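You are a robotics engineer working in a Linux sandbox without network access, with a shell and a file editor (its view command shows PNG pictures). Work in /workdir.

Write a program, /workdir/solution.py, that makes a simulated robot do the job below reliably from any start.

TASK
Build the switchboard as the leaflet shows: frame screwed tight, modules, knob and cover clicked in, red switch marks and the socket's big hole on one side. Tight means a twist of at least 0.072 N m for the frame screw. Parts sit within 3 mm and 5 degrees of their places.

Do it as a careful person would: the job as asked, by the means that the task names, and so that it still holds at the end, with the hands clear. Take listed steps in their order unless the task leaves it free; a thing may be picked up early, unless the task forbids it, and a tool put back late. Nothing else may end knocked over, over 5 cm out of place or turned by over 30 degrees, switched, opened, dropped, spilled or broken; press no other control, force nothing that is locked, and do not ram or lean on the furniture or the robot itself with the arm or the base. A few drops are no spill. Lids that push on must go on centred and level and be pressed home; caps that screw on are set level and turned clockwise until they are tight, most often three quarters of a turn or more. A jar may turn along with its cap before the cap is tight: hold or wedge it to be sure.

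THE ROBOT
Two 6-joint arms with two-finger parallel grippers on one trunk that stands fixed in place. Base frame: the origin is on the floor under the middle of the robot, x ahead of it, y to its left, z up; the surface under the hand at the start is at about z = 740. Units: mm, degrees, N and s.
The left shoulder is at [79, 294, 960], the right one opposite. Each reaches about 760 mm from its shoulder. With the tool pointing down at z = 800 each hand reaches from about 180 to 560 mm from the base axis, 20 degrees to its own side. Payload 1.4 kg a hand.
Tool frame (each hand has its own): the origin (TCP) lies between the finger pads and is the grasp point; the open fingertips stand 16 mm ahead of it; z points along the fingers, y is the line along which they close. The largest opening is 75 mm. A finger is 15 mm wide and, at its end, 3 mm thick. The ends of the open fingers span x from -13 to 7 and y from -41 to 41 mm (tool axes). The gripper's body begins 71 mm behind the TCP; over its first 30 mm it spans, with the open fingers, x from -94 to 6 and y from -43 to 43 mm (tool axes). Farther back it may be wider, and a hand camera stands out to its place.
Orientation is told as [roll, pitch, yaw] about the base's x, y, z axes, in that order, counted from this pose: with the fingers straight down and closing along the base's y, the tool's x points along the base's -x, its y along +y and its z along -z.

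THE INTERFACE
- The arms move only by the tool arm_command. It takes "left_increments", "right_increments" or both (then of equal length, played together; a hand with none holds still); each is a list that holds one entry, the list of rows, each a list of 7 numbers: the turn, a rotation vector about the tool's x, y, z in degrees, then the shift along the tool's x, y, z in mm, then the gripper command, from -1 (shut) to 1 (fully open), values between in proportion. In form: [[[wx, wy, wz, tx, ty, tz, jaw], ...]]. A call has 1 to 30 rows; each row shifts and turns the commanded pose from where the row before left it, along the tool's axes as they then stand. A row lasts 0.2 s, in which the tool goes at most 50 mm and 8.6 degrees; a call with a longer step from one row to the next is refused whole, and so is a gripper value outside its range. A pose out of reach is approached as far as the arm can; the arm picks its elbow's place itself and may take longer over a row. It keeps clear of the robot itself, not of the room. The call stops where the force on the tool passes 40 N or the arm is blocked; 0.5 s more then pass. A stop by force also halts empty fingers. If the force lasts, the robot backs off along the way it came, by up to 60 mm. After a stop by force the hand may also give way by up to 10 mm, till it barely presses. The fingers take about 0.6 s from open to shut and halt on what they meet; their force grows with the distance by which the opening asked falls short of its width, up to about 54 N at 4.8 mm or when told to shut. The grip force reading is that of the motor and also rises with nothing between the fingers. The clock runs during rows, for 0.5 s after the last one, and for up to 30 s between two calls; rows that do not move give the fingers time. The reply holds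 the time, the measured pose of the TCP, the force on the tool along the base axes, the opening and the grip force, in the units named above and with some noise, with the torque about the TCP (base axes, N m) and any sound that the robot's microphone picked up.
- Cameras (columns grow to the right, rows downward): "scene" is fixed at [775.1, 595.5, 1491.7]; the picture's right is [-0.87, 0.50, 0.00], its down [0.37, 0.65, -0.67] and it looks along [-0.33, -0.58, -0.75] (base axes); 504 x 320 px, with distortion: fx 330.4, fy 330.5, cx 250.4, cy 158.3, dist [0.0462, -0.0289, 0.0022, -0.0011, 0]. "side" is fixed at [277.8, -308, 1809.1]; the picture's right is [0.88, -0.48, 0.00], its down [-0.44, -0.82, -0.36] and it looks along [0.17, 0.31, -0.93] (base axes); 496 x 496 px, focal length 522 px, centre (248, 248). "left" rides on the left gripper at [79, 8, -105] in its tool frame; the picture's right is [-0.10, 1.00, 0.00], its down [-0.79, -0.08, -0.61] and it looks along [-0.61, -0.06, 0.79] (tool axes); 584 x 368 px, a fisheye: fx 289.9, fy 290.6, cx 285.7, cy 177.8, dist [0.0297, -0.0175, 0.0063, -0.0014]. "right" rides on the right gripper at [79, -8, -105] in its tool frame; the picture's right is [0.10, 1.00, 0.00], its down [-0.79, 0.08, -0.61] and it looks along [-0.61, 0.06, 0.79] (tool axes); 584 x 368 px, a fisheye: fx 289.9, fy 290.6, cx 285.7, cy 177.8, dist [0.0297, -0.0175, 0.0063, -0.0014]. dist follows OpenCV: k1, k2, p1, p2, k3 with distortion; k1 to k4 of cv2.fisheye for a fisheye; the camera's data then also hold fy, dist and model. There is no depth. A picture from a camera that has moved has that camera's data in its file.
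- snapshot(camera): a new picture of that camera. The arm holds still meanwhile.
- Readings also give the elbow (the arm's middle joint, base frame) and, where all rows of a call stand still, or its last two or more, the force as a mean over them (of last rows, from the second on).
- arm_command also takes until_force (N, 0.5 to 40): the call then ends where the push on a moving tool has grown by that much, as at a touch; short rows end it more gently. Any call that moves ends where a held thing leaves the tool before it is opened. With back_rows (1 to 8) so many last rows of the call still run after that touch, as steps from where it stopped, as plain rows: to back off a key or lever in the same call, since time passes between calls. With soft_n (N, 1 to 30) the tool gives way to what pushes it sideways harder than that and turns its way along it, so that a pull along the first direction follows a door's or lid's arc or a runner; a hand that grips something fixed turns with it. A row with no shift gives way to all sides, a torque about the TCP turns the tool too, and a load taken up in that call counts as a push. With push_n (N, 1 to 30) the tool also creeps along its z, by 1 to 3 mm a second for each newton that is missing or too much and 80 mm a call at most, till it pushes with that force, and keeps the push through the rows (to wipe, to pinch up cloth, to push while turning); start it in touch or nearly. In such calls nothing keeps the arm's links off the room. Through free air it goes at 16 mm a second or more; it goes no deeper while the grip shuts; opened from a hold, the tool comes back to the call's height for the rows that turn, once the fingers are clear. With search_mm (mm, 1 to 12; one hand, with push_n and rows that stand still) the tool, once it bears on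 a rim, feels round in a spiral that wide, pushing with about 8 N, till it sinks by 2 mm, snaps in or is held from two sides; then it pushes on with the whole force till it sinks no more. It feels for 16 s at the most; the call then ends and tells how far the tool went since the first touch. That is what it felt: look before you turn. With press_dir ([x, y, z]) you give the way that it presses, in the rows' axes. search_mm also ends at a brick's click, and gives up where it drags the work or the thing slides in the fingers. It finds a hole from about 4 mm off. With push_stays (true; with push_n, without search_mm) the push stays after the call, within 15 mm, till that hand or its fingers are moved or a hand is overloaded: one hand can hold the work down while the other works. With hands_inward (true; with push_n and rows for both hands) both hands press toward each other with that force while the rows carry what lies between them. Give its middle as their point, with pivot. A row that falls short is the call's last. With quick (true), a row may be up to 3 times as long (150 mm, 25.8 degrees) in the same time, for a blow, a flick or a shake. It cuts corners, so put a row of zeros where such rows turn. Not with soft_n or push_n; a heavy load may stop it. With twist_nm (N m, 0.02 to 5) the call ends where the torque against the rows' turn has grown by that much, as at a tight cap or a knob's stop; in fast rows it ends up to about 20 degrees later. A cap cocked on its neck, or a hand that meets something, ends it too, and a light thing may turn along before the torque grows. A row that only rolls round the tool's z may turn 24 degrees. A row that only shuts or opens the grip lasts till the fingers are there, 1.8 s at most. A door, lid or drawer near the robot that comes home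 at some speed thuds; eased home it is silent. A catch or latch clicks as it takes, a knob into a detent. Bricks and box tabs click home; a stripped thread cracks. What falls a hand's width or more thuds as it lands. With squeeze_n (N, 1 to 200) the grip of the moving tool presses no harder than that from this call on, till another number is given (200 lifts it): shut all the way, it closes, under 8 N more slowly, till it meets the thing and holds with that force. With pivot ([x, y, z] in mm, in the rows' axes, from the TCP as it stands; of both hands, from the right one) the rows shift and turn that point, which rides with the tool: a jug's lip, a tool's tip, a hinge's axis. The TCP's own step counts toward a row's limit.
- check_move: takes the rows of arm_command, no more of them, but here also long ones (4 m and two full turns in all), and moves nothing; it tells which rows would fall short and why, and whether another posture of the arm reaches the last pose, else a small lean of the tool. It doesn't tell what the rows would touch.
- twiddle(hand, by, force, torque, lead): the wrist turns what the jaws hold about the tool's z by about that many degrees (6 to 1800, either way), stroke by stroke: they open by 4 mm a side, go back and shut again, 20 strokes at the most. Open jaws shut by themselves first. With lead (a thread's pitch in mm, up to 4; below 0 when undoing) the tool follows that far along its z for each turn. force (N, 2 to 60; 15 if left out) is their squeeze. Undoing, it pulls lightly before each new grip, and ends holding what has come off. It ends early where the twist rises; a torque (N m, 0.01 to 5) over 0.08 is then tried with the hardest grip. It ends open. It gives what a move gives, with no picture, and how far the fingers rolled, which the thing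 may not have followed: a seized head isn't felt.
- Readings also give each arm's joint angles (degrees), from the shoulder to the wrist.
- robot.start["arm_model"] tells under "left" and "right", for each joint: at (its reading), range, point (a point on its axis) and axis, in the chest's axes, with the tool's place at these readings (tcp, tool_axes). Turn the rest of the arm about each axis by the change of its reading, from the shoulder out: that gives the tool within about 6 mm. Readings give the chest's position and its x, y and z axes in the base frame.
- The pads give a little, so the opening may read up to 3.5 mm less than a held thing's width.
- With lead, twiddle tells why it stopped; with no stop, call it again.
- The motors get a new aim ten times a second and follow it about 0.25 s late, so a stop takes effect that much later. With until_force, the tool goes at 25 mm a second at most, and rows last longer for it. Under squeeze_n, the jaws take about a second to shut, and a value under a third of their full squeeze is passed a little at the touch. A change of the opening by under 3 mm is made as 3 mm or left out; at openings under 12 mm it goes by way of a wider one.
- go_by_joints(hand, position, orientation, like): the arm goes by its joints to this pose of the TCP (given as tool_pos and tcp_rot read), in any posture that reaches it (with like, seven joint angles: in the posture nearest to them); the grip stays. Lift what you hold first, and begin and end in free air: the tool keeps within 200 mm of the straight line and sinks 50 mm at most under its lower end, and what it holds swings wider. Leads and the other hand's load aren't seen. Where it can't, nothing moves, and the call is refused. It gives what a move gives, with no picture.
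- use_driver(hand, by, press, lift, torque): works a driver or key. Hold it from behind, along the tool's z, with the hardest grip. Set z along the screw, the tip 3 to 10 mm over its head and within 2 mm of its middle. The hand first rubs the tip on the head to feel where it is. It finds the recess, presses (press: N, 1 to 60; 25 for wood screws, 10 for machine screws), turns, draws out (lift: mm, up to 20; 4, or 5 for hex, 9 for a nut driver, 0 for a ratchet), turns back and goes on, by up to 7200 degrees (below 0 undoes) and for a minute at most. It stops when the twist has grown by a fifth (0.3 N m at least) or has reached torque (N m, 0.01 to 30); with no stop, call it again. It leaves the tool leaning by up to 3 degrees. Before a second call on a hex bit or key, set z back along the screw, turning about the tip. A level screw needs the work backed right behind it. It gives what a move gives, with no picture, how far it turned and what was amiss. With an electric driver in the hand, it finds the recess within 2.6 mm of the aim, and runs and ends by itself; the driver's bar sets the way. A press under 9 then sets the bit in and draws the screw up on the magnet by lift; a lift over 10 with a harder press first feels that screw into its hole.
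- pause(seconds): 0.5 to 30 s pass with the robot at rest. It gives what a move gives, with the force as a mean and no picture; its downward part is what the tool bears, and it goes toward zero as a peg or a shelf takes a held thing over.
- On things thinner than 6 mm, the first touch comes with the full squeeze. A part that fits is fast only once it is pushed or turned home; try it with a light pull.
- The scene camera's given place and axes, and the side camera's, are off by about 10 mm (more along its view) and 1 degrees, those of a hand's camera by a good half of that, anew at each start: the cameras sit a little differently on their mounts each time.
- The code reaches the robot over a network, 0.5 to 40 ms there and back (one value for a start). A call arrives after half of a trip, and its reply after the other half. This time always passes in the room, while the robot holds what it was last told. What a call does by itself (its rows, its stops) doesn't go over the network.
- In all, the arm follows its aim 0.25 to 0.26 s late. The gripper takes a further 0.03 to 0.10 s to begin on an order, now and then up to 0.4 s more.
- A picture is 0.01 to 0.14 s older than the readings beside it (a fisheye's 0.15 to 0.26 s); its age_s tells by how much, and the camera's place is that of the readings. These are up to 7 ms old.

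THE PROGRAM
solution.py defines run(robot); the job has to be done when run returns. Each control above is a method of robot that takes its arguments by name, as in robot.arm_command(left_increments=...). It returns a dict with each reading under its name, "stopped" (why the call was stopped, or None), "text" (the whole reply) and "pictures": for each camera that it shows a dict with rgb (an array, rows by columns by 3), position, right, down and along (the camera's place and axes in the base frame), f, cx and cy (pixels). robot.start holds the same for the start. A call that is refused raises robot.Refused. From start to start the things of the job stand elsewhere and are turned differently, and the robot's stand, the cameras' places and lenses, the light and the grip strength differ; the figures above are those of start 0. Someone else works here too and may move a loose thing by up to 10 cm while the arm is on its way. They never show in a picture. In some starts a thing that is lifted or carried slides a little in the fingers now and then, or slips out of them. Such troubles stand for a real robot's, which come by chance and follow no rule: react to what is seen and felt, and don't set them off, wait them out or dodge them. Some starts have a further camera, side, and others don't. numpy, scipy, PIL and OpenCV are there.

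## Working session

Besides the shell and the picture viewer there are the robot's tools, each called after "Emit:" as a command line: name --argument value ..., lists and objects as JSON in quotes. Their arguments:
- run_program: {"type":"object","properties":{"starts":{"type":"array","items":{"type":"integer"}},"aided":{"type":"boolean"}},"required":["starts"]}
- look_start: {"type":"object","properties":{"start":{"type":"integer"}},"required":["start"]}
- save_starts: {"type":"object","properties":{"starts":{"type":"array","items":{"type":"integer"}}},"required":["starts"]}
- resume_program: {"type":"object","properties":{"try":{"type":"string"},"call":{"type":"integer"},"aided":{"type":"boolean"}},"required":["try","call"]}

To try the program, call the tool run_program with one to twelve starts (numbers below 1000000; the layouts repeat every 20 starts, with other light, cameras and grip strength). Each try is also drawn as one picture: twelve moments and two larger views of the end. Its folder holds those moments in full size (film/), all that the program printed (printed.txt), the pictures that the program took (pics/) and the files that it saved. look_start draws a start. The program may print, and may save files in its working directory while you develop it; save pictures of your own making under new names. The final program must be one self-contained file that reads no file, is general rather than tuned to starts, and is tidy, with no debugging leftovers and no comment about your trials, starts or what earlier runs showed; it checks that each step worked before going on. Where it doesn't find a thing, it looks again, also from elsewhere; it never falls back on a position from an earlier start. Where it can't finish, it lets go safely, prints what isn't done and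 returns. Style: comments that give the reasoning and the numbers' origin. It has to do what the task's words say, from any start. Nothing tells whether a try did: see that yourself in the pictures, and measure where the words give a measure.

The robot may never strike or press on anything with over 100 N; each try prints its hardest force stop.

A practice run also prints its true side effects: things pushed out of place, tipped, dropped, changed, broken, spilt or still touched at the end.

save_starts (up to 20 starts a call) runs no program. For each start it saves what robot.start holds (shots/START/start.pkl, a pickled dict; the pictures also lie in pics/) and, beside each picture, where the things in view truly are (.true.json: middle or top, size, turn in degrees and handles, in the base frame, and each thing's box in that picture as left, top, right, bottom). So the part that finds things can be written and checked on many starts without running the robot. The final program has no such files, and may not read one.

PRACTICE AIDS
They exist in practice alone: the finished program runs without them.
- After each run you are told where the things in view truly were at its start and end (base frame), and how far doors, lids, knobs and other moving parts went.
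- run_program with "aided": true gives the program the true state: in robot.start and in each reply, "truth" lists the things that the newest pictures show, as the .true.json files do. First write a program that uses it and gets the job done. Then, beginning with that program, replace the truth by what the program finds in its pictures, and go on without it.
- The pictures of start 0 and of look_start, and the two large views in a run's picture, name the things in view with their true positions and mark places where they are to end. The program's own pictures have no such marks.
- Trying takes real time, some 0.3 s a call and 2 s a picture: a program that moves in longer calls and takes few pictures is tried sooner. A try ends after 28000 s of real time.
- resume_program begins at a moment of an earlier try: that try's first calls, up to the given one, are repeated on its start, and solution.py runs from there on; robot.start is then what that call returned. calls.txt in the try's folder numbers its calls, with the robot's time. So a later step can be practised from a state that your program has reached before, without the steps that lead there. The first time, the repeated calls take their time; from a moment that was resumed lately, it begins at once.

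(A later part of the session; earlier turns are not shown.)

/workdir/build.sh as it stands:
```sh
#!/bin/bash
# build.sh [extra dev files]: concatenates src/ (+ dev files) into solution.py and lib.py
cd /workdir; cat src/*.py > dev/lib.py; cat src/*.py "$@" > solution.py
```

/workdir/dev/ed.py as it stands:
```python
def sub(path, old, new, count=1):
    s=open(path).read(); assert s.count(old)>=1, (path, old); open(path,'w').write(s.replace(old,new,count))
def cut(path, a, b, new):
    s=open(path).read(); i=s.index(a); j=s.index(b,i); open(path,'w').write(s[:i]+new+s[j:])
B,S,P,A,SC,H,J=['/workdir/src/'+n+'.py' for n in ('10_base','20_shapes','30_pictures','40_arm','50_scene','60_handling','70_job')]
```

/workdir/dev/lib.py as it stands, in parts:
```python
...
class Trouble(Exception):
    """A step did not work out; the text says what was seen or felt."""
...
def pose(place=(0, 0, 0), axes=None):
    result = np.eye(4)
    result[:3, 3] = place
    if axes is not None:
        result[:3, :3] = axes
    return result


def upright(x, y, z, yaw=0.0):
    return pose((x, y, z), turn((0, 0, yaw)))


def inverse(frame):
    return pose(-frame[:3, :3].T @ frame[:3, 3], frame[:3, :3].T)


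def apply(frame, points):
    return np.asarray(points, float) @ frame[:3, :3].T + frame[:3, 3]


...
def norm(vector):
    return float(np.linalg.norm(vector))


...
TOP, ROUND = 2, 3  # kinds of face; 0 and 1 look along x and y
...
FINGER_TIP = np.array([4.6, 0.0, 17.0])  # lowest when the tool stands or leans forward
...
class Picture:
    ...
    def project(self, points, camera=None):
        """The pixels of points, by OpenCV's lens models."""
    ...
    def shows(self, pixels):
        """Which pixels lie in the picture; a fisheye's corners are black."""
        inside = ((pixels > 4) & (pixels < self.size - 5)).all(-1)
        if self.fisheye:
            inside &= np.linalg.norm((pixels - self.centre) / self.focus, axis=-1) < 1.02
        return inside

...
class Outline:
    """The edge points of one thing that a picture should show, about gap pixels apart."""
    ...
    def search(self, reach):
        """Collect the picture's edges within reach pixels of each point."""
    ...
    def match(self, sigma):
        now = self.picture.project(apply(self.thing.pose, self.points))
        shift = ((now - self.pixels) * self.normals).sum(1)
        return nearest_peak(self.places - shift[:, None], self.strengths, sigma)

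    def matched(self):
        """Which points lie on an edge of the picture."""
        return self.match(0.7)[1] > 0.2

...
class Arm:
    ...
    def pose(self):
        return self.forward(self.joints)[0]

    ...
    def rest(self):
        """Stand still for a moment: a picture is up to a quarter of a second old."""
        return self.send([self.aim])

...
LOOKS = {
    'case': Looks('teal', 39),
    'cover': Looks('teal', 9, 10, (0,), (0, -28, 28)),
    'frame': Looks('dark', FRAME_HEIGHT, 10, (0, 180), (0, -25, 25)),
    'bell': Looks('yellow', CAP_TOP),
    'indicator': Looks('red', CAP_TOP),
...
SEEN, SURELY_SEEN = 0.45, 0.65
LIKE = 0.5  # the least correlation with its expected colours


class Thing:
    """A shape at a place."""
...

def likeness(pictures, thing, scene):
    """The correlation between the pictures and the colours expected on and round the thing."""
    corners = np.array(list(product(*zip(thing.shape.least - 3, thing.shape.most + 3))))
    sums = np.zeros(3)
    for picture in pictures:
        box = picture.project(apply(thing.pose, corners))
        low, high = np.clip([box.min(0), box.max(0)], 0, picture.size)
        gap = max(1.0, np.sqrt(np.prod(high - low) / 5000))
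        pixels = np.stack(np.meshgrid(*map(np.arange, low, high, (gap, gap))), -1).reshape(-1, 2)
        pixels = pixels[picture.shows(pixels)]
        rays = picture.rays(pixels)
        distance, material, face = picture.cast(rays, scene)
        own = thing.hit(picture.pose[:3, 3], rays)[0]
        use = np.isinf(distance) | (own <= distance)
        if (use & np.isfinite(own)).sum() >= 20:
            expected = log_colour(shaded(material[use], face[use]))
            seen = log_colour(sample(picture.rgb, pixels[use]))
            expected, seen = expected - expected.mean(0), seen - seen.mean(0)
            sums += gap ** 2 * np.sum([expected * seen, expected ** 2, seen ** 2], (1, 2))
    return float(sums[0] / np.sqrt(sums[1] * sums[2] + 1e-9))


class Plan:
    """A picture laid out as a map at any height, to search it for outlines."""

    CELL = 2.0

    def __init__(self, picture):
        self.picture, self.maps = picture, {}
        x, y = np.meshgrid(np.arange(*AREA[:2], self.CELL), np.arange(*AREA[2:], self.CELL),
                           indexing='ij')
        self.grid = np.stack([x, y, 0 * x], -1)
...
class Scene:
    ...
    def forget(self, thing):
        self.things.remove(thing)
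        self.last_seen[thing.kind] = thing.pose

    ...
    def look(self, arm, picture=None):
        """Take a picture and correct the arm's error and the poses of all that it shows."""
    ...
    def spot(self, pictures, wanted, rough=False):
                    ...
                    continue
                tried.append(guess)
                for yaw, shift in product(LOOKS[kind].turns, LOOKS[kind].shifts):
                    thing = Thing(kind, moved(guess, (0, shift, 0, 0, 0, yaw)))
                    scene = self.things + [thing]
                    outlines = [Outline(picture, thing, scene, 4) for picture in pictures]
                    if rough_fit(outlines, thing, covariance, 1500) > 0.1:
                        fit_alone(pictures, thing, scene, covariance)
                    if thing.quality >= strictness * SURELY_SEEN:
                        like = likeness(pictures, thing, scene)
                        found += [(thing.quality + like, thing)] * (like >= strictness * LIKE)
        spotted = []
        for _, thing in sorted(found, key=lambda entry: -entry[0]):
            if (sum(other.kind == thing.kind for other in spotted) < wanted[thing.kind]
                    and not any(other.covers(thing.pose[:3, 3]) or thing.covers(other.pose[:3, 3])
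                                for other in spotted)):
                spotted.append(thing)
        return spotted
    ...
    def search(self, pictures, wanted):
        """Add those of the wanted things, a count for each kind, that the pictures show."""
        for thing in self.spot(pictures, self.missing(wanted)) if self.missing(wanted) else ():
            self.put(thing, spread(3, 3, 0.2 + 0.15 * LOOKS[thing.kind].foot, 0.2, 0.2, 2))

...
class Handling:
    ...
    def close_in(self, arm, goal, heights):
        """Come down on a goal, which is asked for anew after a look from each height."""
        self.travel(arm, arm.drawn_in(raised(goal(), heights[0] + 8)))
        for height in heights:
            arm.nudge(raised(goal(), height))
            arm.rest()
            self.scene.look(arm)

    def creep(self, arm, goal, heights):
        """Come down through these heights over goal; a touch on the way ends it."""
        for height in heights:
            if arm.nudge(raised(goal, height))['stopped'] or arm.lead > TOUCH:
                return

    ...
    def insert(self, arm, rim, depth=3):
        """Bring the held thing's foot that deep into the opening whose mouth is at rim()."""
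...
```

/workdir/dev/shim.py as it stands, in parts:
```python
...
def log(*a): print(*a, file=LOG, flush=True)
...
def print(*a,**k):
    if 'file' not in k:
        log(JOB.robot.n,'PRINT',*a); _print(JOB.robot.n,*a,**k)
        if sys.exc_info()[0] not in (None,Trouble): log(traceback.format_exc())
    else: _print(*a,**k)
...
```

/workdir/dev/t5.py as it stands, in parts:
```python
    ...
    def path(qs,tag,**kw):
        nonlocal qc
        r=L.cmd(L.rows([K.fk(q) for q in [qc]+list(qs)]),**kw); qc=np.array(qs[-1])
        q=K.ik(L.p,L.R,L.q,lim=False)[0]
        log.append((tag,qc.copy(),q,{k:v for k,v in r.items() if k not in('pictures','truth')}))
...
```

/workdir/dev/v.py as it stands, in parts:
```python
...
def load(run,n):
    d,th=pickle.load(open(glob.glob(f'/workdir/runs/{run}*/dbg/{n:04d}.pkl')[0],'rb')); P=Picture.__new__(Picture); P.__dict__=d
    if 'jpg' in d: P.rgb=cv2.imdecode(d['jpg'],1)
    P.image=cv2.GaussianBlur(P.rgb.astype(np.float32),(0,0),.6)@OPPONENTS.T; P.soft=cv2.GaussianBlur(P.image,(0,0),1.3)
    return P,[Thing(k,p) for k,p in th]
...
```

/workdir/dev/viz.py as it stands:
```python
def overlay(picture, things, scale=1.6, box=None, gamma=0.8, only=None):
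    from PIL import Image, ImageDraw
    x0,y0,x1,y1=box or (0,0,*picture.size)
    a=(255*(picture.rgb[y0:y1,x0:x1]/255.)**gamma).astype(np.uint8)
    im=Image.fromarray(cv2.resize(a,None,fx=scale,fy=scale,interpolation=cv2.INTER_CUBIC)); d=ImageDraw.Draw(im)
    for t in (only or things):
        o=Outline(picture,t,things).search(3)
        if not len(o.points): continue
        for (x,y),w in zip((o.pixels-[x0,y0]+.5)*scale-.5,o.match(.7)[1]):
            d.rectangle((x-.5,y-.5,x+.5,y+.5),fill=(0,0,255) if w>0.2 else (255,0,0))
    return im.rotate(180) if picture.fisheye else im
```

```bash
cd /workdir && cat src/30_pictures.py; cat dev/mont2.py; cat dev/v.py; ls runs/065_start209/pics; ls -d runs/*/dbg | wc -l
```

```text
# ----------------------------------------------------------------------------
# Pictures, and fitting shapes to their edges
# ----------------------------------------------------------------------------

def sample(image, pixels):
    """The image between its pixels."""
    flat = pixels.reshape(-1, 2).astype(np.float32)
    height, width = image.shape[:2]
    x, y = np.clip(flat[:, 0], 0, width - 1.001), np.clip(flat[:, 1], 0, height - 1.001)
    i, j = x.astype(int), y.astype(int)
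    a, b = (x - i)[:, None], (y - j)[:, None]
    image = image.reshape(height, width, -1)
    values = ((image[j, i] * (1 - a) + image[j, i + 1] * a) * (1 - b)
              + (image[j + 1, i] * (1 - a) + image[j + 1, i + 1] * a) * b)
    return values.reshape(pixels.shape[:-1] + image.shape[2:])


class Picture:
    """One picture with its lens.  pose is the camera's: x right, y down, z along the view."""

    def __init__(self, data):
        self.rgb = data['rgb']
        self.size = np.array(self.rgb.shape[1::-1])
        self.focus = np.array([data['f'], data.get('fy', data['f'])])
        self.centre = np.array([data['cx'], data['cy']])
        self.fisheye = data.get('model') == 'fisheye'
        self.dist = np.array(data.get('dist', np.zeros(5)), float)
        axes = Rotation.from_matrix(np.c_[data['right'], data['down'], data['along']])
        self.pose = pose(data['position'], axes.as_matrix())
        self.mount = None  # the camera's pose in its tool frame
        self.width = None  # and the opening of that hand
        smooth = cv2.GaussianBlur(self.rgb.astype(np.float32), (0, 0), 0.6)
        self.image = smooth @ OPPONENTS.T
        self.soft = cv2.GaussianBlur(self.image, (0, 0), 1.3)
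        steps = self.image[::2, 2::2] - self.image[::2, :-2:2]
        self.grain = 0.5 * float(np.median(np.linalg.norm(steps, axis=2)))

    def project(self, points, camera=None):
        """The pixels of points, by OpenCV's lens models."""
        camera = self.pose if camera is None else camera
        x, y, z = np.moveaxis((points - camera[:3, 3]) @ camera[:3, :3], -1, 0)
        k = self.dist
        if self.fisheye:
            radius = np.hypot(x, y) + 1e-9
            angle = np.arctan2(radius, z)
            gain = angle * np.polyval([*k[3::-1], 1], np.minimum(angle ** 2, 2.0)) / radius
            flat = x * gain, y * gain
        else:
            x, y = x / np.maximum(z, 1e-3), y / np.maximum(z, 1e-3)
            square = np.minimum(x * x + y * y, 1.5)
            gain = np.polyval([k[4], k[1], k[0], 1], square)
            flat = (x * gain + 2 * k[2] * x * y + k[3] * (square + 2 * x * x),
                    y * gain + 2 * k[3] * x * y + k[2] * (square + 2 * y * y))
        return np.stack(flat, -1) * self.focus + self.centre

    def rays(self, pixels):
        """The directions, in the base frame, in which pixels look."""
        flat = (pixels - self.centre) / self.focus
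        if self.fisheye:
            radius = np.linalg.norm(flat, axis=1) + 1e-12
            angle = radius
            for _ in range(4):
                angle = radius / np.polyval([*self.dist[3::-1], 1], angle ** 2)
            rays = np.c_[flat * (np.sin(angle) / radius)[:, None], np.cos(angle)]
        else:
            if len(flat):
                flat = cv2.undistortPoints(flat[:, None], np.eye(3), self.dist)[:, 0]
            rays = np.c_[flat, np.ones(len(flat))]
            rays /= np.linalg.norm(rays, axis=1)[:, None]
        return rays @ self.pose[:3, :3].T

    def shows(self, pixels):
        """Which pixels lie in the picture; a fisheye's corners are black."""
        inside = ((pixels > 4) & (pixels < self.size - 5)).all(-1)
        if self.fisheye:
            inside &= np.linalg.norm((pixels - self.centre) / self.focus, axis=-1) < 1.02
        return inside

    def hand_distance(self, rays):
        """For each ray the distance to the camera's own hand."""
        return hand_hit(self.pose @ inverse(self.mount), self.width, self.pose[:3, 3], rays)

    def cast(self, rays, things):
        """What each ray meets: distance, material and kind of face; -1 is the own hand."""
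        distance = self.hand_distance(rays)
        material = np.where(np.isfinite(distance), -1, MATERIALS.index('board'))
        face = np.full(len(rays), TOP)
        for thing in things:
            found = thing.hit(self.pose[:3, 3], rays)
            nearer = found[0] < distance
            for known, new in zip((distance, material, face), found):
                known[nearer] = new[nearer]
        return distance, material, face

    def slopes(self, pixels, normals, reach):
        """The colour's slope along each normal, every half pixel up to reach."""
        steps = np.arange(-reach - 1, reach + 1.25, 0.5)
        line = pixels[:, None] + steps[:, None] * normals[:, None]
        beside = (normals[:, ::-1] * [1, -1])[:, None]
        colour = sum(sample(self.image, line + k * beside) for k in (-1, 0, 1)) / 3
        return steps[1:-1], colour[:, 2:] - colour[:, :-2]


def peaks(steps, values, keep=4):
    """Places and heights of the highest maxima in each row, by a parabola through three."""
    a, b, c = values[:, :-2], values[:, 1:-1], values[:, 2:]
    heights = np.where((b > a) & (b >= c) & (b > 0), b, 0)
    places = steps[1:-1] + 0.25 * (a - c) / np.minimum(a - 2 * b + c, -1e-6)
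    best = np.argsort(-heights, 1)[:, :keep]
    heights = np.take_along_axis(heights, best, 1)
    return np.where(heights > 0, np.take_along_axis(places, best, 1), 0), heights


def nearest_peak(offsets, strengths, sigma):
    """A soft choice among each row's peaks: the likely offset, and its support."""
    weights = strengths * np.exp(-0.5 * (offsets / sigma) ** 2)
    support = weights.sum(1)
    return (weights * offsets).sum(1) / (support + 1e-12), support


class Outline:
    """The edge points of one thing that a picture should show, about gap pixels apart."""

    def __init__(self, picture, thing, scene, gap=2.5, most=450):
        self.picture, self.thing = picture, thing
        eye = picture.pose[:3, 3]
        points, tangents = thing.shape.edges(apply(inverse(thing.pose), eye))
        world = apply(thing.pose, points)
        pixels = picture.project(world)
        along = picture.project(apply(thing.pose, points + 0.1 * tangents)) - pixels
        scale = np.linalg.norm(along, axis=1) / 0.1 + 1e-9
        walked = np.cumsum(np.minimum(1, scale * thing.shape.pitch / gap))
        use = np.flatnonzero(picture.shows(pixels) & (np.diff(np.floor(walked), prepend=0) > 0))
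        distance = np.linalg.norm(world[use] - eye, axis=1)
        rays = (world[use] - eye) / distance[:, None]
        use = use[picture.cast(rays, scene)[0] > distance - 0.4]
        if len(use) > most:
            use = use[np.linspace(0, len(use) - 1, most).astype(int)]
        pixels, normals = pixels[use], along[use, ::-1] * [10, -10] / scale[use, None]

        # What lies on either side tells whether the edge shows and which way the colour steps.
        beside = pixels + np.array([0.9, -0.9, 2.6, -2.6])[:, None, None] * normals
        _, material, face = picture.cast(picture.rays(beside.reshape(-1, 2)), scene)
        material, face = material.reshape(4, -1), face.reshape(4, -1)
        colour = shaded(material, face)
        step = (colour[0] - colour[1]) @ OPPONENTS.T
        foot = (material[0] != material[1]) & (face[:2] != TOP).any(0)
        step[foot, 0] *= 0.3  # shadows gather at the foot of a side
        size = np.linalg.norm(step, axis=1) + 1e-9
        signed = (size > 15) & (material[:2] != STEEL).all(0)
        # A bevelled edge, or one of unknown sense, would be taken for a close neighbour.
        alone = ((material[:2] == material[2:]) & (face[:2] == face[2:])).all(0)
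        differs = (material[0] != material[1]) | (face[0] != face[1])
        sharp = (material[:2] != BEVELLED).any(0)
        keep = (material[:2] >= 0).all(0) & np.where(alone, differs, signed & sharp)
        self.points, self.pixels, self.normals = points[use][keep], pixels[keep], normals[keep]
        self.signed, self.step = signed[keep], (step / size[:, None])[keep]
        self.places = self.strengths = None

    def search(self, reach):
        """Collect the picture's edges within reach pixels of each point."""
        steps, slope = self.picture.slopes(self.pixels, self.normals, reach)
        slope = np.where(self.signed[:, None], np.einsum('ntc,nc->nt', slope, self.step),
                         np.linalg.norm(slope, axis=2))
        self.places, heights = peaks(steps, slope)
        heights = np.maximum(heights - self.picture.grain, 0)
        self.strengths = heights / (heights + 4)
        return self

    def match(self, sigma):
        now = self.picture.project(apply(self.thing.pose, self.points))
        shift = ((now - self.pixels) * self.normals).sum(1)
        return nearest_peak(self.places - shift[:, None], self.strengths, sigma)

    def matched(self):
        """Which points lie on an edge of the picture."""
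        return self.match(0.7)[1] > 0.2

    def gains(self, frame):
        """How far each point crosses its edge for a step of the thing along frame's axes."""
        world = apply(self.thing.pose, self.points)
        pixels = self.picture.project(world)
        rates = np.stack([((self.picture.project(world + 0.01 * axis) - pixels)
                           * self.normals).sum(1) / 0.01 for axis in frame[:3, :3].T], 1)
        return np.c_[rates, np.radians(np.cross(apply(inverse(frame), world), rates))]

    def gains_of(self, mover):
        """The same for a step of the thing itself or of the camera."""
        if mover is self.picture:
            return -self.gains(mover.pose)
        return self.gains(mover.pose) if mover is self.thing else np.zeros((len(self.points), 6))


def rough_fit(outlines, mover, covariance, count=2400):
    """Move a thing or a camera to the best of many poses drawn from its covariance.
    Returns how well the colours step across the edges then, from -1 to 1."""
    reach, total = 60, sum(outline.signed.sum() for outline in outlines)
    if total < 8:
        return 0.0
    gains, colour = [], []
    for outline in outlines:
        few = np.flatnonzero(outline.signed)[::1 + total // 300]
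        line = (outline.pixels[few, None]
                + np.arange(-reach, reach + 1)[:, None] * outline.normals[few, None])
        seen = sample(outline.picture.soft, line)
        gains.append(outline.gains_of(mover)[few])
        colour.append(np.einsum('ntc,nc->nt', seen, outline.step[few]))
    gains, colour = np.vstack(gains), np.vstack(colour)
    merit = np.pad(np.tanh((colour[:, 4:] - colour[:, :-4]) / 35), ((0, 0), (2, 2)))
    random = np.random.default_rng(0)
    root = np.linalg.cholesky(covariance)
    tries = random.standard_normal((count, 6))
    for scatter in (0.35, 0.2, 0.12, 0.07, 0.04, 0):
        at = np.clip(np.rint(tries @ (gains @ root).T) + reach, 0, 2 * reach).astype(int)
        score = merit[np.arange(len(gains)), at].mean(1) - 0.003 * (tries ** 2).sum(1)
        best = tries[np.argsort(-score)[:count // 30]]
        tries = np.repeat(best, 30, 0) + scatter * random.standard_normal((count, 6))
        tries[::30] = best
    mover.pose = moved(mover.pose, root @ best[0])
    return score.max()


def fine_fit(outlines, movers, priors, covariance, sigmas):
    """Gauss-Newton on the movers' poses, with a shrinking tolerance; returns their covariance."""
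    stiffness = np.linalg.inv(covariance)
    for sigma in sigmas:
        normal = stiffness.copy()
        pull = -stiffness @ np.concatenate([between(p, m.pose) for p, m in zip(priors, movers)])
        for outline in outlines:
            offsets, support = outline.match(sigma)
            weights = support / (support + 0.15) / max(0.8, 0.7 * sigma) ** 2
            # Points along an edge share their errors: many count for no more than sixty.
            weights *= 60 / (60 + len(weights))
            gains = np.hstack([outline.gains_of(mover) for mover in movers])
            normal += gains.T @ (gains * weights[:, None])
            pull += gains.T @ (weights * offsets)
        for mover, step in zip(movers, np.linalg.solve(normal, pull).reshape(-1, 6)):
            mover.pose = moved(mover.pose, step)
    return np.linalg.inv(normal)


def fit_mount(pictures, nominal):
    """Find a hand camera's true place from the fingers' outlines in its pictures."""
    corners = list(zip(FINGER_OUTLINE, FINGER_OUTLINE[1:], (20, 4, 2, 14, 20)))
    points = np.vstack([np.linspace(a, b, count + 2)[1:-1] for a, b, count in corners])
    tangents = np.vstack([np.tile((b - a) / norm(b - a), (count, 1)) for a, b, count in corners])
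    sides = np.repeat(SIDES, len(points))[:, None]
    mirror = np.c_[np.ones_like(sides), sides, np.ones_like(sides)]

    def outline(picture, mount):
        places = np.tile(points + [0, picture.width / 2, 0], (2, 1)) * mirror
        pixels = picture.project(places, mount)
        along = picture.project(places + 0.1 * np.tile(tangents, (2, 1)) * mirror, mount) - pixels
        outward = along[:, ::-1] * [1, -1] * sides / np.linalg.norm(along, axis=1)[:, None]
        return places, pixels, outward

    # The mount is off by some millimetres, more along the view, and by half a degree.
    # The fingers are darker than most else.
    across, along = np.arange(-15, 15.1, 1.5), np.arange(-28, 28.1, 2)
    shifts = np.stack(np.meshgrid(across, across, along), -1).reshape(-1, 3) @ nominal[:3, :3].T
    score = np.zeros(len(shifts))
    for picture in pictures:
        places, _, outward = outline(picture, nominal)
        pixels = picture.project(places[::2] - shifts[:, None], nominal)
        outside, inside = (sample(picture.soft[..., :1], pixels + side * outward[::2])
                           for side in (2, -2))
        score += np.tanh((outside - inside)[..., 0] / 20).mean(1)
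    mount = pose(shifts[score.argmax()]) @ nominal
    stiffness = np.linalg.inv(spread(4, 4, 8, 0.45, 0.45, 0.45))
    for sigma in (3, 2, 2, 1.5, 1, 1, 0.7, 0.7):
        normal, pull = stiffness.copy(), -stiffness @ between(nominal, mount)
        for picture in pictures:
            places, pixels, outward = outline(picture, mount)
            steps, slope = picture.slopes(pixels, outward, 7)
            offsets, heights = peaks(steps, slope[..., 0])
            offsets, support = nearest_peak(offsets, heights / (heights + 8), sigma)
            weights = support / (support + 0.1) / 0.6 ** 2
            gains = np.stack([((picture.project(places, moved(mount, 0.01 * step)) - pixels)
                               * outward).sum(1) / 0.01 for step in np.eye(6)], 1)
            normal += gains.T @ (gains * weights[:, None])
            pull += gains.T @ (weights * offsets)
        mount = moved(mount, np.linalg.solve(normal, pull))
    return mount


import sys
from PIL import Image, ImageDraw
run=sys.argv[1]; box=tuple(map(int,sys.argv[2].split(','))); names=sys.argv[3:]
ims=[]; s=420/(box[2]-box[0]); h=int(s*(box[3]-box[1]))
for n in names:
    im=Image.open(f'runs/{run}/pics/{n}.png').convert('RGB').crop(box).resize((420,h),Image.LANCZOS).point(lambda v:int(255*(v/255)**0.65))
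    ImageDraw.Draw(im).text((4,4),n,fill='yellow'); ims.append(im)
W=3; H=(len(ims)+W-1)//W
M=Image.new('RGB',(420*W,h*H))
for i,im in enumerate(ims): M.paste(im,(420*(i%W),h*(i//W)))
M.save('dev/m.png')
"v.py RUN scale cols [box=x0,y0,x1,y1] [raw] n n n : overlays of the looks -> m.png"
import sys,pickle,glob; sys.path.insert(0,'/workdir/dev')
from lib import *; from show import sheet
exec(open('/workdir/dev/viz.py').read())
def load(run,n):
    d,th=pickle.load(open(glob.glob(f'/workdir/runs/{run}*/dbg/{n:04d}.pkl')[0],'rb')); P=Picture.__new__(Picture); P.__dict__=d
    if 'jpg' in d: P.rgb=cv2.imdecode(d['jpg'],1)
    P.image=cv2.GaussianBlur(P.rgb.astype(np.float32),(0,0),.6)@OPPONENTS.T; P.soft=cv2.GaussianBlur(P.image,(0,0),1.3)
    return P,[Thing(k,p) for k,p in th]
if __name__=='__main__':
    run,sc,cols,*a=sys.argv[1:]; box=None; raw=False; ims=[]; lab=[]
    for x in a:
        if x.startswith('box='):
            x0,y0,x1,y1=map(int,x[4:].split(',')); box=(584-x1,368-y1,584-x0,368-y0)   # given in the upright picture
        elif x in('raw','fit'): raw=x=='raw'
        elif ':' in x: run=x[:-1]
        else:
            P,T=load(run,int(x)); ims.append(overlay(P,[] if raw else T,float(sc),box,0.7)); lab.append(x)
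    sheet(ims,'/workdir/m.png',int(cols),lab)
000_left.json
000_left.png
000_right.json
000_right.png
000_scene.json
000_scene.png
000_side.json
000_side.png
005_right.json
005_right.png
009_right.json
009_right.png
013_right.json
013_right.png
016_right.json
016_right.png
021_left.json
021_left.png
025_left.json
025_left.png
028_left.json
028_left.png
032_left.json
032_left.png
49
```

```bash
cd /workdir && python3 -c "
from PIL import Image
ims=[Image.open(f'runs/065_start209/pics/{n}.png').convert('RGB').rotate(180) for n in ['005_right','009_right','013_right','016_right']]
M=Image.new('RGB',(584*2,368*2))
for i,im in enumerate(ims): M.paste(im,(584*(i%2),368*(i//2)))
M.save('dev/m.png')"; for d in runs/*/dbg; do echo $d $(ls $d | head -9 | tr '\n' ' '); done | head -60
```

```text
runs/011_start0/dbg 0004.pkl 0007.pkl 0010.pkl 0013.pkl 0017.pkl 0020.pkl 0023.pkl 0026.pkl
runs/012_start0/dbg 0004.pkl 0007.pkl 0010.pkl 0013.pkl 0017.pkl 0020.pkl 0023.pkl 0026.pkl 0032.pkl
runs/013_start0/dbg 0076.pkl
runs/014_start0/dbg 0077.pkl 0080.pkl 0089.pkl 0094.pkl 0097.pkl 0100.pkl 0114.pkl
runs/015_start0/dbg 0106.pkl 0109.pkl
runs/016_start0/dbg 0114.pkl 0119.pkl 0122.pkl 0128.pkl 0131.pkl 0134.pkl 0137.pkl
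runs/017_start0/dbg 0114.pkl 0119.pkl 0122.pkl 0125.pkl 0135.pkl 0144.pkl 0153.pkl 0162.pkl
runs/018_start0/dbg 0170.pkl 0178.pkl 0186.pkl 0194.pkl 0202.pkl 0210.pkl 0218.pkl 0226.pkl
runs/019_start0/dbg
runs/020_start0/dbg
runs/021_start0/dbg
runs/022_start0/dbg 0004.pkl 0007.pkl 0010.pkl 0013.pkl 0017.pkl 0020.pkl 0023.pkl 0026.pkl 0032.pkl
runs/022_start2/dbg 0004.pkl 0007.pkl 0010.pkl 0013.pkl 0017.pkl 0020.pkl 0023.pkl 0026.pkl 0032.pkl
runs/022_start5/dbg 0004.pkl 0007.pkl 0010.pkl 0013.pkl 0017.pkl 0020.pkl 0023.pkl 0026.pkl 0032.pkl
runs/023_start2/dbg 0609.pkl 0612.pkl 0621.pkl 0626.pkl 0629.pkl 0645.pkl 0649.pkl 0659.pkl 0663.pkl
runs/024_start2/dbg 0663.pkl 0666.pkl 0675.pkl 0680.pkl 0683.pkl 0710.pkl 0714.pkl 0736.pkl 0740.pkl
runs/025_start2/dbg 0818.pkl 0821.pkl 0830.pkl 0835.pkl 0838.pkl 0857.pkl 0862.pkl 0875.pkl 0880.pkl
runs/026_start2/dbg 1221.pkl 1224.pkl 1233.pkl 1236.pkl 1241.pkl 1244.pkl 1247.pkl 1251.pkl 1252.pkl
runs/027_start2/dbg 1278.pkl 1306.pkl 1311.pkl 1336.pkl
runs/028_start2/dbg 1278.pkl 1296.pkl
runs/029_start11/dbg 0004.pkl 0007.pkl 0010.pkl 0013.pkl 0017.pkl 0020.pkl 0023.pkl 0026.pkl 0031.pkl
runs/029_start6/dbg 0004.pkl 0007.pkl 0010.pkl 0013.pkl 0017.pkl 0020.pkl 0023.pkl 0026.pkl 0031.pkl
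runs/029_start8/dbg 0004.pkl 0007.pkl 0010.pkl 0013.pkl 0017.pkl 0020.pkl 0023.pkl 0026.pkl 0031.pkl
runs/029_start9/dbg 0004.pkl 0007.pkl 0010.pkl 0013.pkl 0017.pkl 0020.pkl 0023.pkl 0026.pkl 0031.pkl
runs/030_start12/dbg 0004.pkl 0007.pkl 0010.pkl 0013.pkl 0017.pkl 0020.pkl 0023.pkl 0026.pkl 0032.pkl
runs/030_start9/dbg 0004.pkl 0007.pkl 0010.pkl 0013.pkl 0017.pkl 0020.pkl 0023.pkl 0026.pkl 0032.pkl
runs/031_start12/dbg 0731.pkl 0734.pkl 0743.pkl 0749.pkl 0752.pkl 0755.pkl 0760.pkl 0764.pkl 0770.pkl
runs/032_start12/dbg 0731.pkl 0734.pkl 0743.pkl 0749.pkl 0752.pkl 0755.pkl 0759.pkl 0763.pkl 0769.pkl
runs/033_start12/dbg 0731.pkl 0734.pkl 0743.pkl 0749.pkl 0752.pkl 0755.pkl 0765.pkl 0769.pkl 0773.pkl
runs/034_start15/dbg 0004.pkl 0007.pkl 0010.pkl 0013.pkl 0017.pkl 0020.pkl 0023.pkl 0026.pkl 0032.pkl
runs/034_start16/dbg 0004.pkl 0007.pkl 0010.pkl 0013.pkl 0017.pkl 0020.pkl 0023.pkl 0026.pkl 0032.pkl
runs/034_start19/dbg 0004.pkl 0007.pkl 0010.pkl 0013.pkl 0017.pkl 0020.pkl 0023.pkl 0026.pkl 0032.pkl
runs/034_start22/dbg 0004.pkl 0007.pkl 0010.pkl 0013.pkl 0017.pkl 0020.pkl 0023.pkl 0026.pkl 0032.pkl
runs/035_start15/dbg 0212.pkl 0215.pkl 0218.pkl 0230.pkl 0240.pkl 0250.pkl 0260.pkl 0270.pkl 0280.pkl
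runs/036_start40/dbg 0004.pkl 0007.pkl 0010.pkl 0013.pkl 0017.pkl 0020.pkl 0023.pkl 0026.pkl 0032.pkl
runs/036_start41/dbg 0004.pkl 0007.pkl 0010.pkl 0013.pkl 0017.pkl 0020.pkl 0023.pkl 0026.pkl 0032.pkl
runs/036_start43/dbg 0004.pkl 0007.pkl 0010.pkl 0013.pkl 0017.pkl 0020.pkl 0023.pkl 0026.pkl 0032.pkl
runs/036_start44/dbg 0004.pkl 0007.pkl 0010.pkl 0013.pkl 0017.pkl 0020.pkl 0023.pkl 0026.pkl 0032.pkl
runs/052_start110/dbg 0010.pkl 0013.pkl 0017.pkl 0020.pkl 0023.pkl 0026.pkl 0032.pkl 0035.pkl 0044.pkl
runs/052_start111/dbg 0004.pkl 0007.pkl 0010.pkl 0013.pkl 0017.pkl 0020.pkl 0023.pkl 0026.pkl 0032.pkl
runs/054_start203/dbg 0004.pkl 0007.pkl 0010.pkl 0013.pkl 0017.pkl 0020.pkl 0023.pkl 0026.pkl 0032.pkl
runs/060_start110/dbg 0190.pkl 0193.pkl 0196.pkl 0208.pkl 0218.pkl 0228.pkl 0231.pkl
runs/061_start43/dbg 0220.pkl 0223.pkl 0226.pkl 0238.pkl 0248.pkl 0258.pkl 0261.pkl
runs/062_start19/dbg 0236.pkl 0239.pkl 0242.pkl 0254.pkl 0264.pkl 0274.pkl 0284.pkl 0287.pkl
runs/063_start110/dbg 0010.pkl 0013.pkl 0017.pkl 0020.pkl 0023.pkl 0026.pkl 0032.pkl 0035.pkl 0044.pkl
runs/063_start19/dbg 0004.pkl 0007.pkl 0010.pkl 0013.pkl 0017.pkl 0020.pkl 0023.pkl 0026.pkl 0032.pkl
runs/063_start203/dbg 0004.pkl 0007.pkl 0010.pkl 0013.pkl 0017.pkl 0020.pkl 0023.pkl 0026.pkl 0032.pkl
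runs/063_start43/dbg 0004.pkl 0007.pkl 0010.pkl 0013.pkl 0017.pkl 0020.pkl 0023.pkl 0026.pkl 0032.pkl
runs/065_start209/dbg 0004.pkl 0007.pkl 0010.pkl 0013.pkl 0017.pkl 0020.pkl 0023.pkl 0026.pkl
```

View /workdir/dev/m.png

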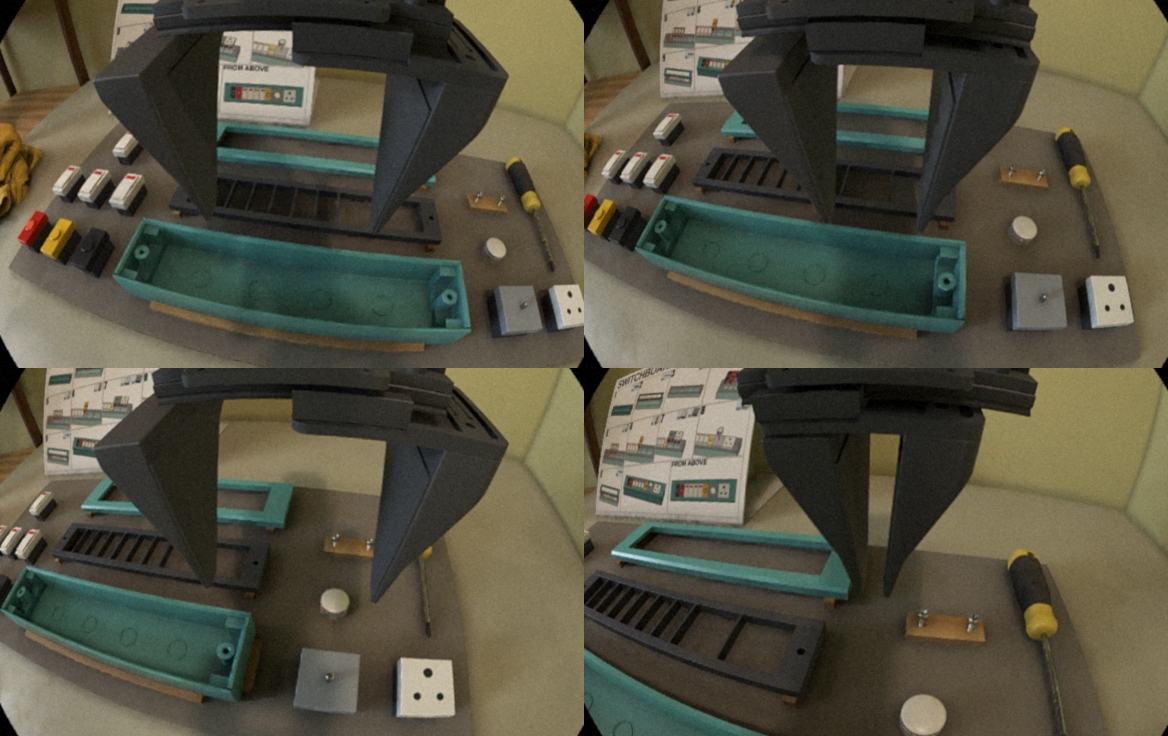

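```bash
cd /workdir
python3 - <<'E'
exec(open('/workdir/dev/ed.py').read())
sub(SC,'''def likeness(pictures, thing, scene):
    """The correlation between the pictures and the colours expected on and round the thing."""
''','''def likeness(pictures, thing, scene, top_only=False):
    """The correlation between the pictures and the colours expected on and round the thing,
    or on its top alone."""
''')
sub(SC,'''        use = np.isinf(distance) | (own <= distance)
        if (use''','''        use = np.isinf(distance) | (own <= distance)
        if top_only:
            use &= np.isfinite(own) & (face == TOP)
        if (use''')
E
./build.sh >/dev/null; cat > dev/marks.py <<'E'
import sys,pickle,glob,os; sys.path.insert(0,'/workdir/dev')
from v import *
from collections import defaultdict
rows=defaultdict(list)
def top(P,kind,T,others,yaw):
    p=Thing(kind,T@upright(0,0,0,yaw)); return likeness([P],p,others+[p],True)
for d in sorted(glob.glob('/workdir/runs/*/dbg')):
    run=d.split('/')[-2]
    if run[:3] in('011','012','063','065') and run!='065_start209': continue
    for f in sorted(os.listdir(d))[:8]:
        n=int(f[:4])
        if n>27: continue
        try: P,T=load(run,n)
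        except Exception as e: continue
        for t in T:
            if t.kind not in('socket','dimmer','switch'): continue
            kind=t.kind
            if run=='065_start209' and kind!='switch':
                continue
            px=P.project(apply(t.pose,t.shape.corners))
            sh=P.shows(px).mean()
            if sh==0: continue
            o=[u for u in T if u is not t]
            O=Outline(P,t,T).search(3)
            q=O.matched().mean() if len(O.points)>=12 else 0
            if q<0.6: continue
            dist=norm(P.pose[:3,3]-t.pose[:3,3])
            if kind=='switch': rows[kind].append((top(P,kind,t.pose,o,0),top(P,kind,t.pose,o,180),sh,dist,run,n))
            elif kind=='socket': rows[kind].append((top(P,kind,t.pose,o,0),max(top(P,kind,t.pose,o,y) for y in(90,180,270)),sh,dist,run,n))
            else: rows[kind].append((0,max(top(P,'socket',t.pose,o,y) for y in(0,90,180,270)),sh,dist,run,n))
for k,r in rows.items():
    a=np.array([x[:4] for x in r]); np.set_printoptions(precision=2,suppress=True)
    print(k,len(a),'right',np.percentile(a[:,0],[0,2,10,50,90,100]),'wrong',np.percentile(a[:,1],[0,50,90,98,100]))
    if k!='dimmer':
        for x in sorted(r)[:5]: print('   low',np.array(x[:4]),x[4:])
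    for x in sorted(r,key=lambda x:-x[1])[:4]: print('   high wrong',np.array(x[:4]),x[4:])
E
time python3 dev/marks.py
```

```text
switch 504 right [-0.    0.    0.53  0.75  0.88  0.93] wrong [-0.25 -0.13 -0.09  0.    0.02]
   low [ -0.    -0.12   1.   346.46] ('029_start9', 23)
   low [ -0.    -0.13   1.   347.77] ('029_start9', 17)
   low [ -0.    -0.2    1.   351.68] ('052_start110', 20)
   low [ -0.    -0.12   1.   338.67] ('036_start43', 23)
   low [ -0.    -0.12   1.   345.89] ('030_start9', 23)
   high wrong [  0.36   0.02   1.   385.28] ('054_start203', 20)
   high wrong [  0.     0.     1.   301.93] ('036_start40', 20)
   high wrong [  0.55   0.     0.75 583.4 ] ('036_start41', 10)
   high wrong [  0.     0.     1.   328.23] ('054_start203', 20)
socket 56 right [0.   0.8  0.84 0.89 0.93 0.94] wrong [-0.02  0.1   0.13  0.19  0.2 ]
   low [  0.     0.     0.38 567.21] ('022_start5', 17)
   low [  0.79   0.09   0.88 435.68] ('036_start40', 4)
   low [  0.82   0.09   0.88 431.3 ] ('022_start0', 4)
   low [  0.83   0.14   0.75 418.56] ('054_start203', 4)
   low [  0.83   0.14   0.75 425.24] ('029_start11', 4)
   high wrong [  0.88   0.2    0.75 417.78] ('030_start9', 4)
   high wrong [  0.85   0.19   0.62 425.54] ('022_start5', 4)
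   high wrong [  0.89   0.18   0.75 418.58] ('029_start9', 4)
   high wrong [  0.89   0.18   0.75 415.13] ('034_start15', 4)
dimmer 79 right [0. 0. 0. 0. 0. 0.] wrong [-0.08 -0.01  0.06  0.1   0.11]
   high wrong [  0.     0.11   0.88 495.07] ('034_start22', 17)
   high wrong [  0.     0.11   0.88 495.31] ('022_start5', 17)
   high wrong [  0.     0.09   0.5  493.77] ('052_start110', 17)
   high wrong [  0.     0.08   0.88 497.44] ('030_start12', 17)
real	0m19.822s
user	0m19.246s
sys	0m0.225s
```

```bash
cd /workdir && cat > dev/marks2.py <<'E'
import sys,pickle,glob,os,re; sys.path.insert(0,'/workdir/dev')
from v import *
from collections import defaultdict
rows=defaultdict(list)
def top(P,kind,T,others,yaw):
    p=Thing(kind,T@upright(0,0,0,yaw)); return likeness([P],p,others+[p],True)
for d in sorted(glob.glob('/workdir/runs/0[23][0469]*/dbg')):
    run=d.split('/')[-2]
    L=open(d+'/../log.txt').read().split('\n')
    for i,l in enumerate(L[:-1]):
        if 'rest<pick' in l:
            m=[x for x in L[i+1:i+3] if re.match(r'\d+ LOOK',x)]
            if not m: continue
            n=int(m[0].split()[0])
            P,T=load(run,n)
            tool=P.pose@inverse(P.mount)
            t=min(T,key=lambda t:norm(t.pose[:2,3]-apply(tool,FINGER_TIP)[:2]))
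            kind=t.kind
            if kind not in('socket','dimmer','switch'): continue
            h=apply(tool,FINGER_TIP)[2]-t.pose[2,3]-22.5
            key=kind+(' high' if h>32 else ' low')
            o=[u for u in T if u is not t]
            if kind=='switch': rows[key].append((top(P,kind,t.pose,o,0),top(P,kind,t.pose,o,180),h,run,n))
            elif kind=='socket': rows[key].append((top(P,kind,t.pose,o,0),max(top(P,kind,t.pose,o,y) for y in(90,180,270)),h,run,n))
            else: rows[key].append((0,max(top(P,'socket',t.pose,o,y) for y in(0,90,180,270)),h,run,n))
for k,r in sorted(rows.items()):
    a=np.array([x[:3] for x in r]); np.set_printoptions(precision=2,suppress=True)
    print(k,len(a),'right',np.percentile(a[:,0],[0,2,10,50,90,100]),'wrong',np.percentile(a[:,1],[0,50,90,98,100]))
    if 'dimmer' not in k:
        for x in sorted(r)[:3]: print('   low',np.array(x[:3]),x[3:])
E
time python3 dev/marks2.py
```

```text
dimmer high 13 right [0. 0. 0. 0. 0. 0.] wrong [-0.01  0.01  0.04  0.05  0.05]
dimmer low 13 right [0. 0. 0. 0. 0. 0.] wrong [0.02 0.1  0.11 0.11 0.11]
socket high 11 right [0.82 0.82 0.83 0.88 0.9  0.93] wrong [0.11 0.13 0.14 0.14 0.14]
   low [ 0.82  0.14 44.71] ('036_start40', 1048)
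   low [ 0.83  0.13 45.24] ('034_start19', 1049)
   low [ 0.86  0.14 42.36] ('034_start22', 986)
socket low 11 right [0.7  0.71 0.75 0.79 0.89 0.9 ] wrong [0.1  0.12 0.13 0.14 0.14]
   low [ 0.7   0.13 17.74] ('034_start22', 989)
   low [ 0.75  0.13 18.38] ('036_start40', 1051)
   low [ 0.76  0.12 20.45] ('034_start19', 1052)
switch high 50 right [0.15 0.62 0.72 0.8  0.85 0.89] wrong [-0.19 -0.13 -0.11 -0.11 -0.11]
   low [ 0.15 -0.11 42.22] ('030_start12', 201)
   low [ 0.63 -0.17 38.72] ('029_start11', 900)
   low [ 0.68 -0.16 42.79] ('036_start43', 814)
switch low 49 right [0.42 0.42 0.44 0.64 0.76 0.86] wrong [-0.23 -0.16 -0.13 -0.13 -0.11]
   low [ 0.42 -0.19 20.67] ('034_start22', 777)
   low [ 0.42 -0.23 21.05] ('034_start19', 851)
   low [ 0.43 -0.18 20.38] ('036_start40', 847)
real	0m10.263s
user	0m9.242s
sys	0m0.254s
```

```bash
cd /workdir && grep -n -A6 "^201 " runs/030_start12/log.txt | cut -c1-220 | head -20; python3 dev/v.py 030_start12 1.5 1 201 && echo ok
```

```text
250:201 LOOK left [ 0.6 -1.1 -0.  -0.  -0.1  0.1] cas:0.9 rai:1.0 swi:0.9 swi:0.0 ind:1.0 swi:0.9 bel:1.0 fus:0.9 swi:1.0 fra:0.9 cov:0.8
251-     moved indicator 0.98 [ 0.2  0.1  0.3 -0.3 -0.   0. ] [469.4  24.6 772.5][-0.6  0.2  0.1] true [469.0, 24.0, 789.0] yaw -90.0 tilt 1 z [772.0, 806.0]
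252:201 PRINT Trouble with setting the switch in slot 3: the switch is no longer where it was
253-202 l 3 tip [547.3 145.9 812.6] lag [ 0.2  0.6 -0.3] F [0.6 0.2 0.9] Tz 0.0 w 49.2 g 0.0   grip<clear_hands<recover
254-203 l 4 tip [545.4 145.6 838.7] lag [1.7 0.3 3.9] F [-7.1  1.7 -2. ] Tz 0.02 w 49.2 g 0.0   move<rise<clear_hands
255-204 l 1 tip [545.5 145.7 838.9] lag [1.6 0.2 3.8] F [-0.9  0.5 -0.9] Tz -0.01 w 49.2 g 0.2   rest<rise<clear_hands
256-205 l 1 tip [545.4 145.5 847.1] lag [0.1 0.3 0.6] F [ 2.  -0.1  1. ] Tz 0.01 w 75.1 g 0.0   move<go<travel
257-206 l 1 tip [554.6 144.6 855.3] lag [-1.2 -1.1 -2.8] F [-12.9   3.4  -1.6] Tz 0.08 w 75.1 g 0.0   move<go<travel
258-207 l 1 tip [554.2 143.7 856. ] lag [-0.8 -0.2 -3.5] F [-5.6  1.5 -1.2] Tz 0.02 w 75.1 g 0.0   rest<stand_over<search
ok
```

```bash
cd /workdir && cat > dev/marks3.py <<'E'
import sys,pickle,glob,os; sys.path.insert(0,'/workdir/dev')
from v import *
from collections import defaultdict
rows=defaultdict(list)
K=('fuse','indicator','bell','switch')
for d in sorted(glob.glob('/workdir/runs/*/dbg')):
    run=d.split('/')[-2]
    if run[:3] in('011','012','063'): continue
    for f in sorted(os.listdir(d))[:8]:
        n=int(f[:4])
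        if n>27: continue
        try: P,T=load(run,n)
        except Exception as e: continue
        seen=set()
        for t in T:
            if t.kind not in K or t.kind in seen: continue
            o=[u for u in T if u is not t]
            def qs(kind):
                p=Thing(kind,t.pose); O=Outline(P,p,o+[p]).search(3)
                return (O.matched().mean() if len(O.points)>=12 else 0), likeness([P],p,o+[p])
            q,l=qs(t.kind)
            if q<0.5: continue
            seen.add(t.kind)
            for k in K:
                a,b=qs(k); rows[t.kind,k].append((a,b,a+b-q-l,b-l))
np.set_printoptions(precision=2,suppress=True)
for k,r in sorted(rows.items()):
    a=np.array(r); print('true %-9s as %-9s'%k,len(a),'q',np.percentile(a[:,0],[5,50,100]),'like',np.percentile(a[:,1],[0,5,50,100]),'max gain',a[:,2].max().round(2),a[:,3].max().round(2),'accepted',((a[:,0]>=.65)&(a[:,1]>=.5)).sum())
E
time python3 dev/marks3.py
```

```text
true bell      as bell      113 q [0.8  0.97 1.  ] like [0.72 0.81 0.91 0.93] max gain 0.0 0.0 accepted 113
true bell      as fuse      113 q [0.14 0.67 0.85] like [-0.64 -0.54 -0.05  0.45] max gain -0.61 -0.46 accepted 0
true bell      as indicator 113 q [0.79 0.97 1.  ] like [0.25 0.31 0.45 0.65] max gain -0.27 -0.27 accepted 43
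true bell      as switch    113 q [0.51 0.65 1.  ] like [0.31 0.35 0.5  0.59] max gain -0.32 -0.31 accepted 41
true fuse      as bell      134 q [0.15 0.43 0.62] like [-0.45 -0.39  0.09  0.37] max gain -0.82 -0.52 accepted 0
true fuse      as fuse      134 q [0.63 0.88 1.  ] like [0.51 0.65 0.84 0.92] max gain 0.0 0.0 accepted 124
true fuse      as indicator 134 q [0.12 0.4  0.6 ] like [-0.05  0.01  0.28  0.56] max gain -0.61 -0.32 accepted 0
true fuse      as switch    134 q [0.13 0.29 0.53] like [-0.75 -0.52  0.06  0.28] max gain -0.99 -0.43 accepted 0
true indicator as bell      100 q [0.74 0.87 1.  ] like [0.34 0.42 0.5  0.55] max gain -0.34 -0.32 accepted 48
true indicator as fuse      100 q [0.09 0.67 1.  ] like [-0.17 -0.08  0.32  0.58] max gain -0.23 -0.23 accepted 33
true indicator as indicator 100 q [0.8  0.93 1.  ] like [0.8  0.84 0.89 0.95] max gain 0.0 0.0 accepted 100
true indicator as switch    100 q [0.36 0.48 0.7 ] like [-0.23  0.01  0.2   0.31] max gain -0.8 -0.53 accepted 0
true switch    as bell      154 q [0.58 0.77 0.89] like [0.34 0.39 0.54 0.77] max gain -0.25 -0.09 accepted 101
true switch    as fuse      154 q [0.3  0.59 0.85] like [-0.3  -0.19  0.14  0.74] max gain -0.3 -0.12 accepted 9
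true switch    as indicator 154 q [0.33 0.63 0.82] like [-0.02  0.04  0.19  0.67] max gain -0.36 -0.19 accepted 8
true switch    as switch    154 q [0.78 0.94 1.  ] like [0.64 0.77 0.88 0.92] max gain 0.0 0.0 accepted 154
real	0m33.150s
user	0m33.156s
sys	0m0.144s
```

```bash
cd /workdir && python3 - <<'E'
exec(open('/workdir/dev/ed.py').read())
sub(SC,'''LIKE = 0.5  # the least correlation with its expected colours
''','''LIKE = 0.5    # the least correlation with its expected colours
MARKED = 0.4  # the same on its top: about 0.8 with holes or mark in their places, else under 0.2
NARROW = 'fuse', 'indicator', 'bell', 'switch'
''')
sub(SC,'''class Plan:
''','''def is_its_kind(pictures, thing, scene):
    """Modules of one width have like outlines, either way round.  The plain ones are told by
    their colours; the holes and the red mark tell the others, and which way these lie."""
    others = [other for other in scene if other is not thing]

    def like(kind, yaws, top_only):
        rivals = [Thing(kind, thing.pose @ upright(0, 0, 0, yaw)) for yaw in yaws]
        return max(likeness(pictures, rival, others + [rival], top_only) for rival in rivals)

    if thing.kind in ('socket', 'switch'):
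        return like(thing.kind, [0], True) > MARKED
    if thing.kind == 'dimmer':
        return like('socket', LOOKS['socket'].turns, True) < MARKED
    return thing.kind not in NARROW or thing.kind == max(
        NARROW, key=lambda kind: like(kind, LOOKS[kind].turns, False))


class Plan:
''')
sub(SC,'''                    if thing.quality >= strictness * SURELY_SEEN:
''','''                    if (thing.quality >= strictness * SURELY_SEEN
                            and is_its_kind(pictures, thing, scene)):
''')
sub(H,'''            arm.rest()
            self.scene.look(arm)
            if thing.quality < SEEN:
                self.scene.forget(thing)
                raise Trouble(f'the {thing.kind} is no longer where it was')
''','''            arm.rest()
            picture = self.scene.look(arm)
            # From the lower height the fingers shade a module's marks.
            other = height > 20 and not is_its_kind([picture], thing, self.scene.things)
            if thing.quality < SEEN or other:
                self.scene.forget(thing)
                raise Trouble(f'the {thing.kind} is no longer where it was')
''')
E
./build.sh >/dev/null; cat > dev/marks4.py <<'E'
import sys,pickle,glob,os,re; sys.path.insert(0,'/workdir/dev')
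from v import *
from collections import defaultdict
rows=defaultdict(list)
for d in sorted(glob.glob('/workdir/runs/0[23][0469]*/dbg')):
    run=d.split('/')[-2]
    L=open(d+'/../log.txt').read().split('\n')
    for i,l in enumerate(L[:-1]):
        if 'rest<pick' in l:
            m=[x for x in L[i+1:i+3] if re.match(r'\d+ LOOK',x)]
            if not m: continue
            n=int(m[0].split()[0])
            P,T=load(run,n)
            tool=P.pose@inverse(P.mount)
            t=min(T,key=lambda t:norm(t.pose[:2,3]-apply(tool,FINGER_TIP)[:2]))
            h=apply(tool,FINGER_TIP)[2]-t.pose[2,3]-22.5
            if h<32 or t.kind not in NARROW+('socket','dimmer'): continue
            o=[u for u in T if u is not t]
            def like(kind):
                return max(likeness([P],p,o+[p]) for p in [Thing(kind,t.pose@upright(0,0,0,y)) for y in LOOKS[kind].turns])
            margin=like(t.kind)-max(like(k) for k in NARROW if k!=t.kind) if t.kind in NARROW[:3] else 0
            rows[t.kind].append((is_its_kind([P],t,T),round(margin,2),run,n))
for k,r in sorted(rows.items()): print(k,len(r),sum(x[0] for x in r),sorted(r)[:3])
E
time python3 dev/marks4.py
```

```text
bell 12 12 [(True, 0.31, '034_start19', 917), (True, 0.33, '029_start11', 1166), (True, 0.33, '034_start16', 941)]
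dimmer 13 13 [(True, 0, '029_start11', 1253), (True, 0, '029_start9', 1214), (True, 0, '029_start9', 1254)]
fuse 12 12 [(True, 0.62, '036_start41', 552), (True, 0.66, '036_start44', 515), (True, 0.67, '034_start19', 503)]
indicator 12 12 [(True, 0.43, '034_start19', 570), (True, 0.43, '036_start41', 619), (True, 0.44, '034_start15', 626)]
socket 11 11 [(True, 0, '029_start11', 1319), (True, 0, '030_start12', 603), (True, 0, '030_start9', 624)]
switch 50 49 [(False, 0, '030_start12', 201), (True, 0, '029_start11', 648), (True, 0, '029_start11', 775)]
real	0m9.834s
user	0m9.788s
sys	0m0.240s
```

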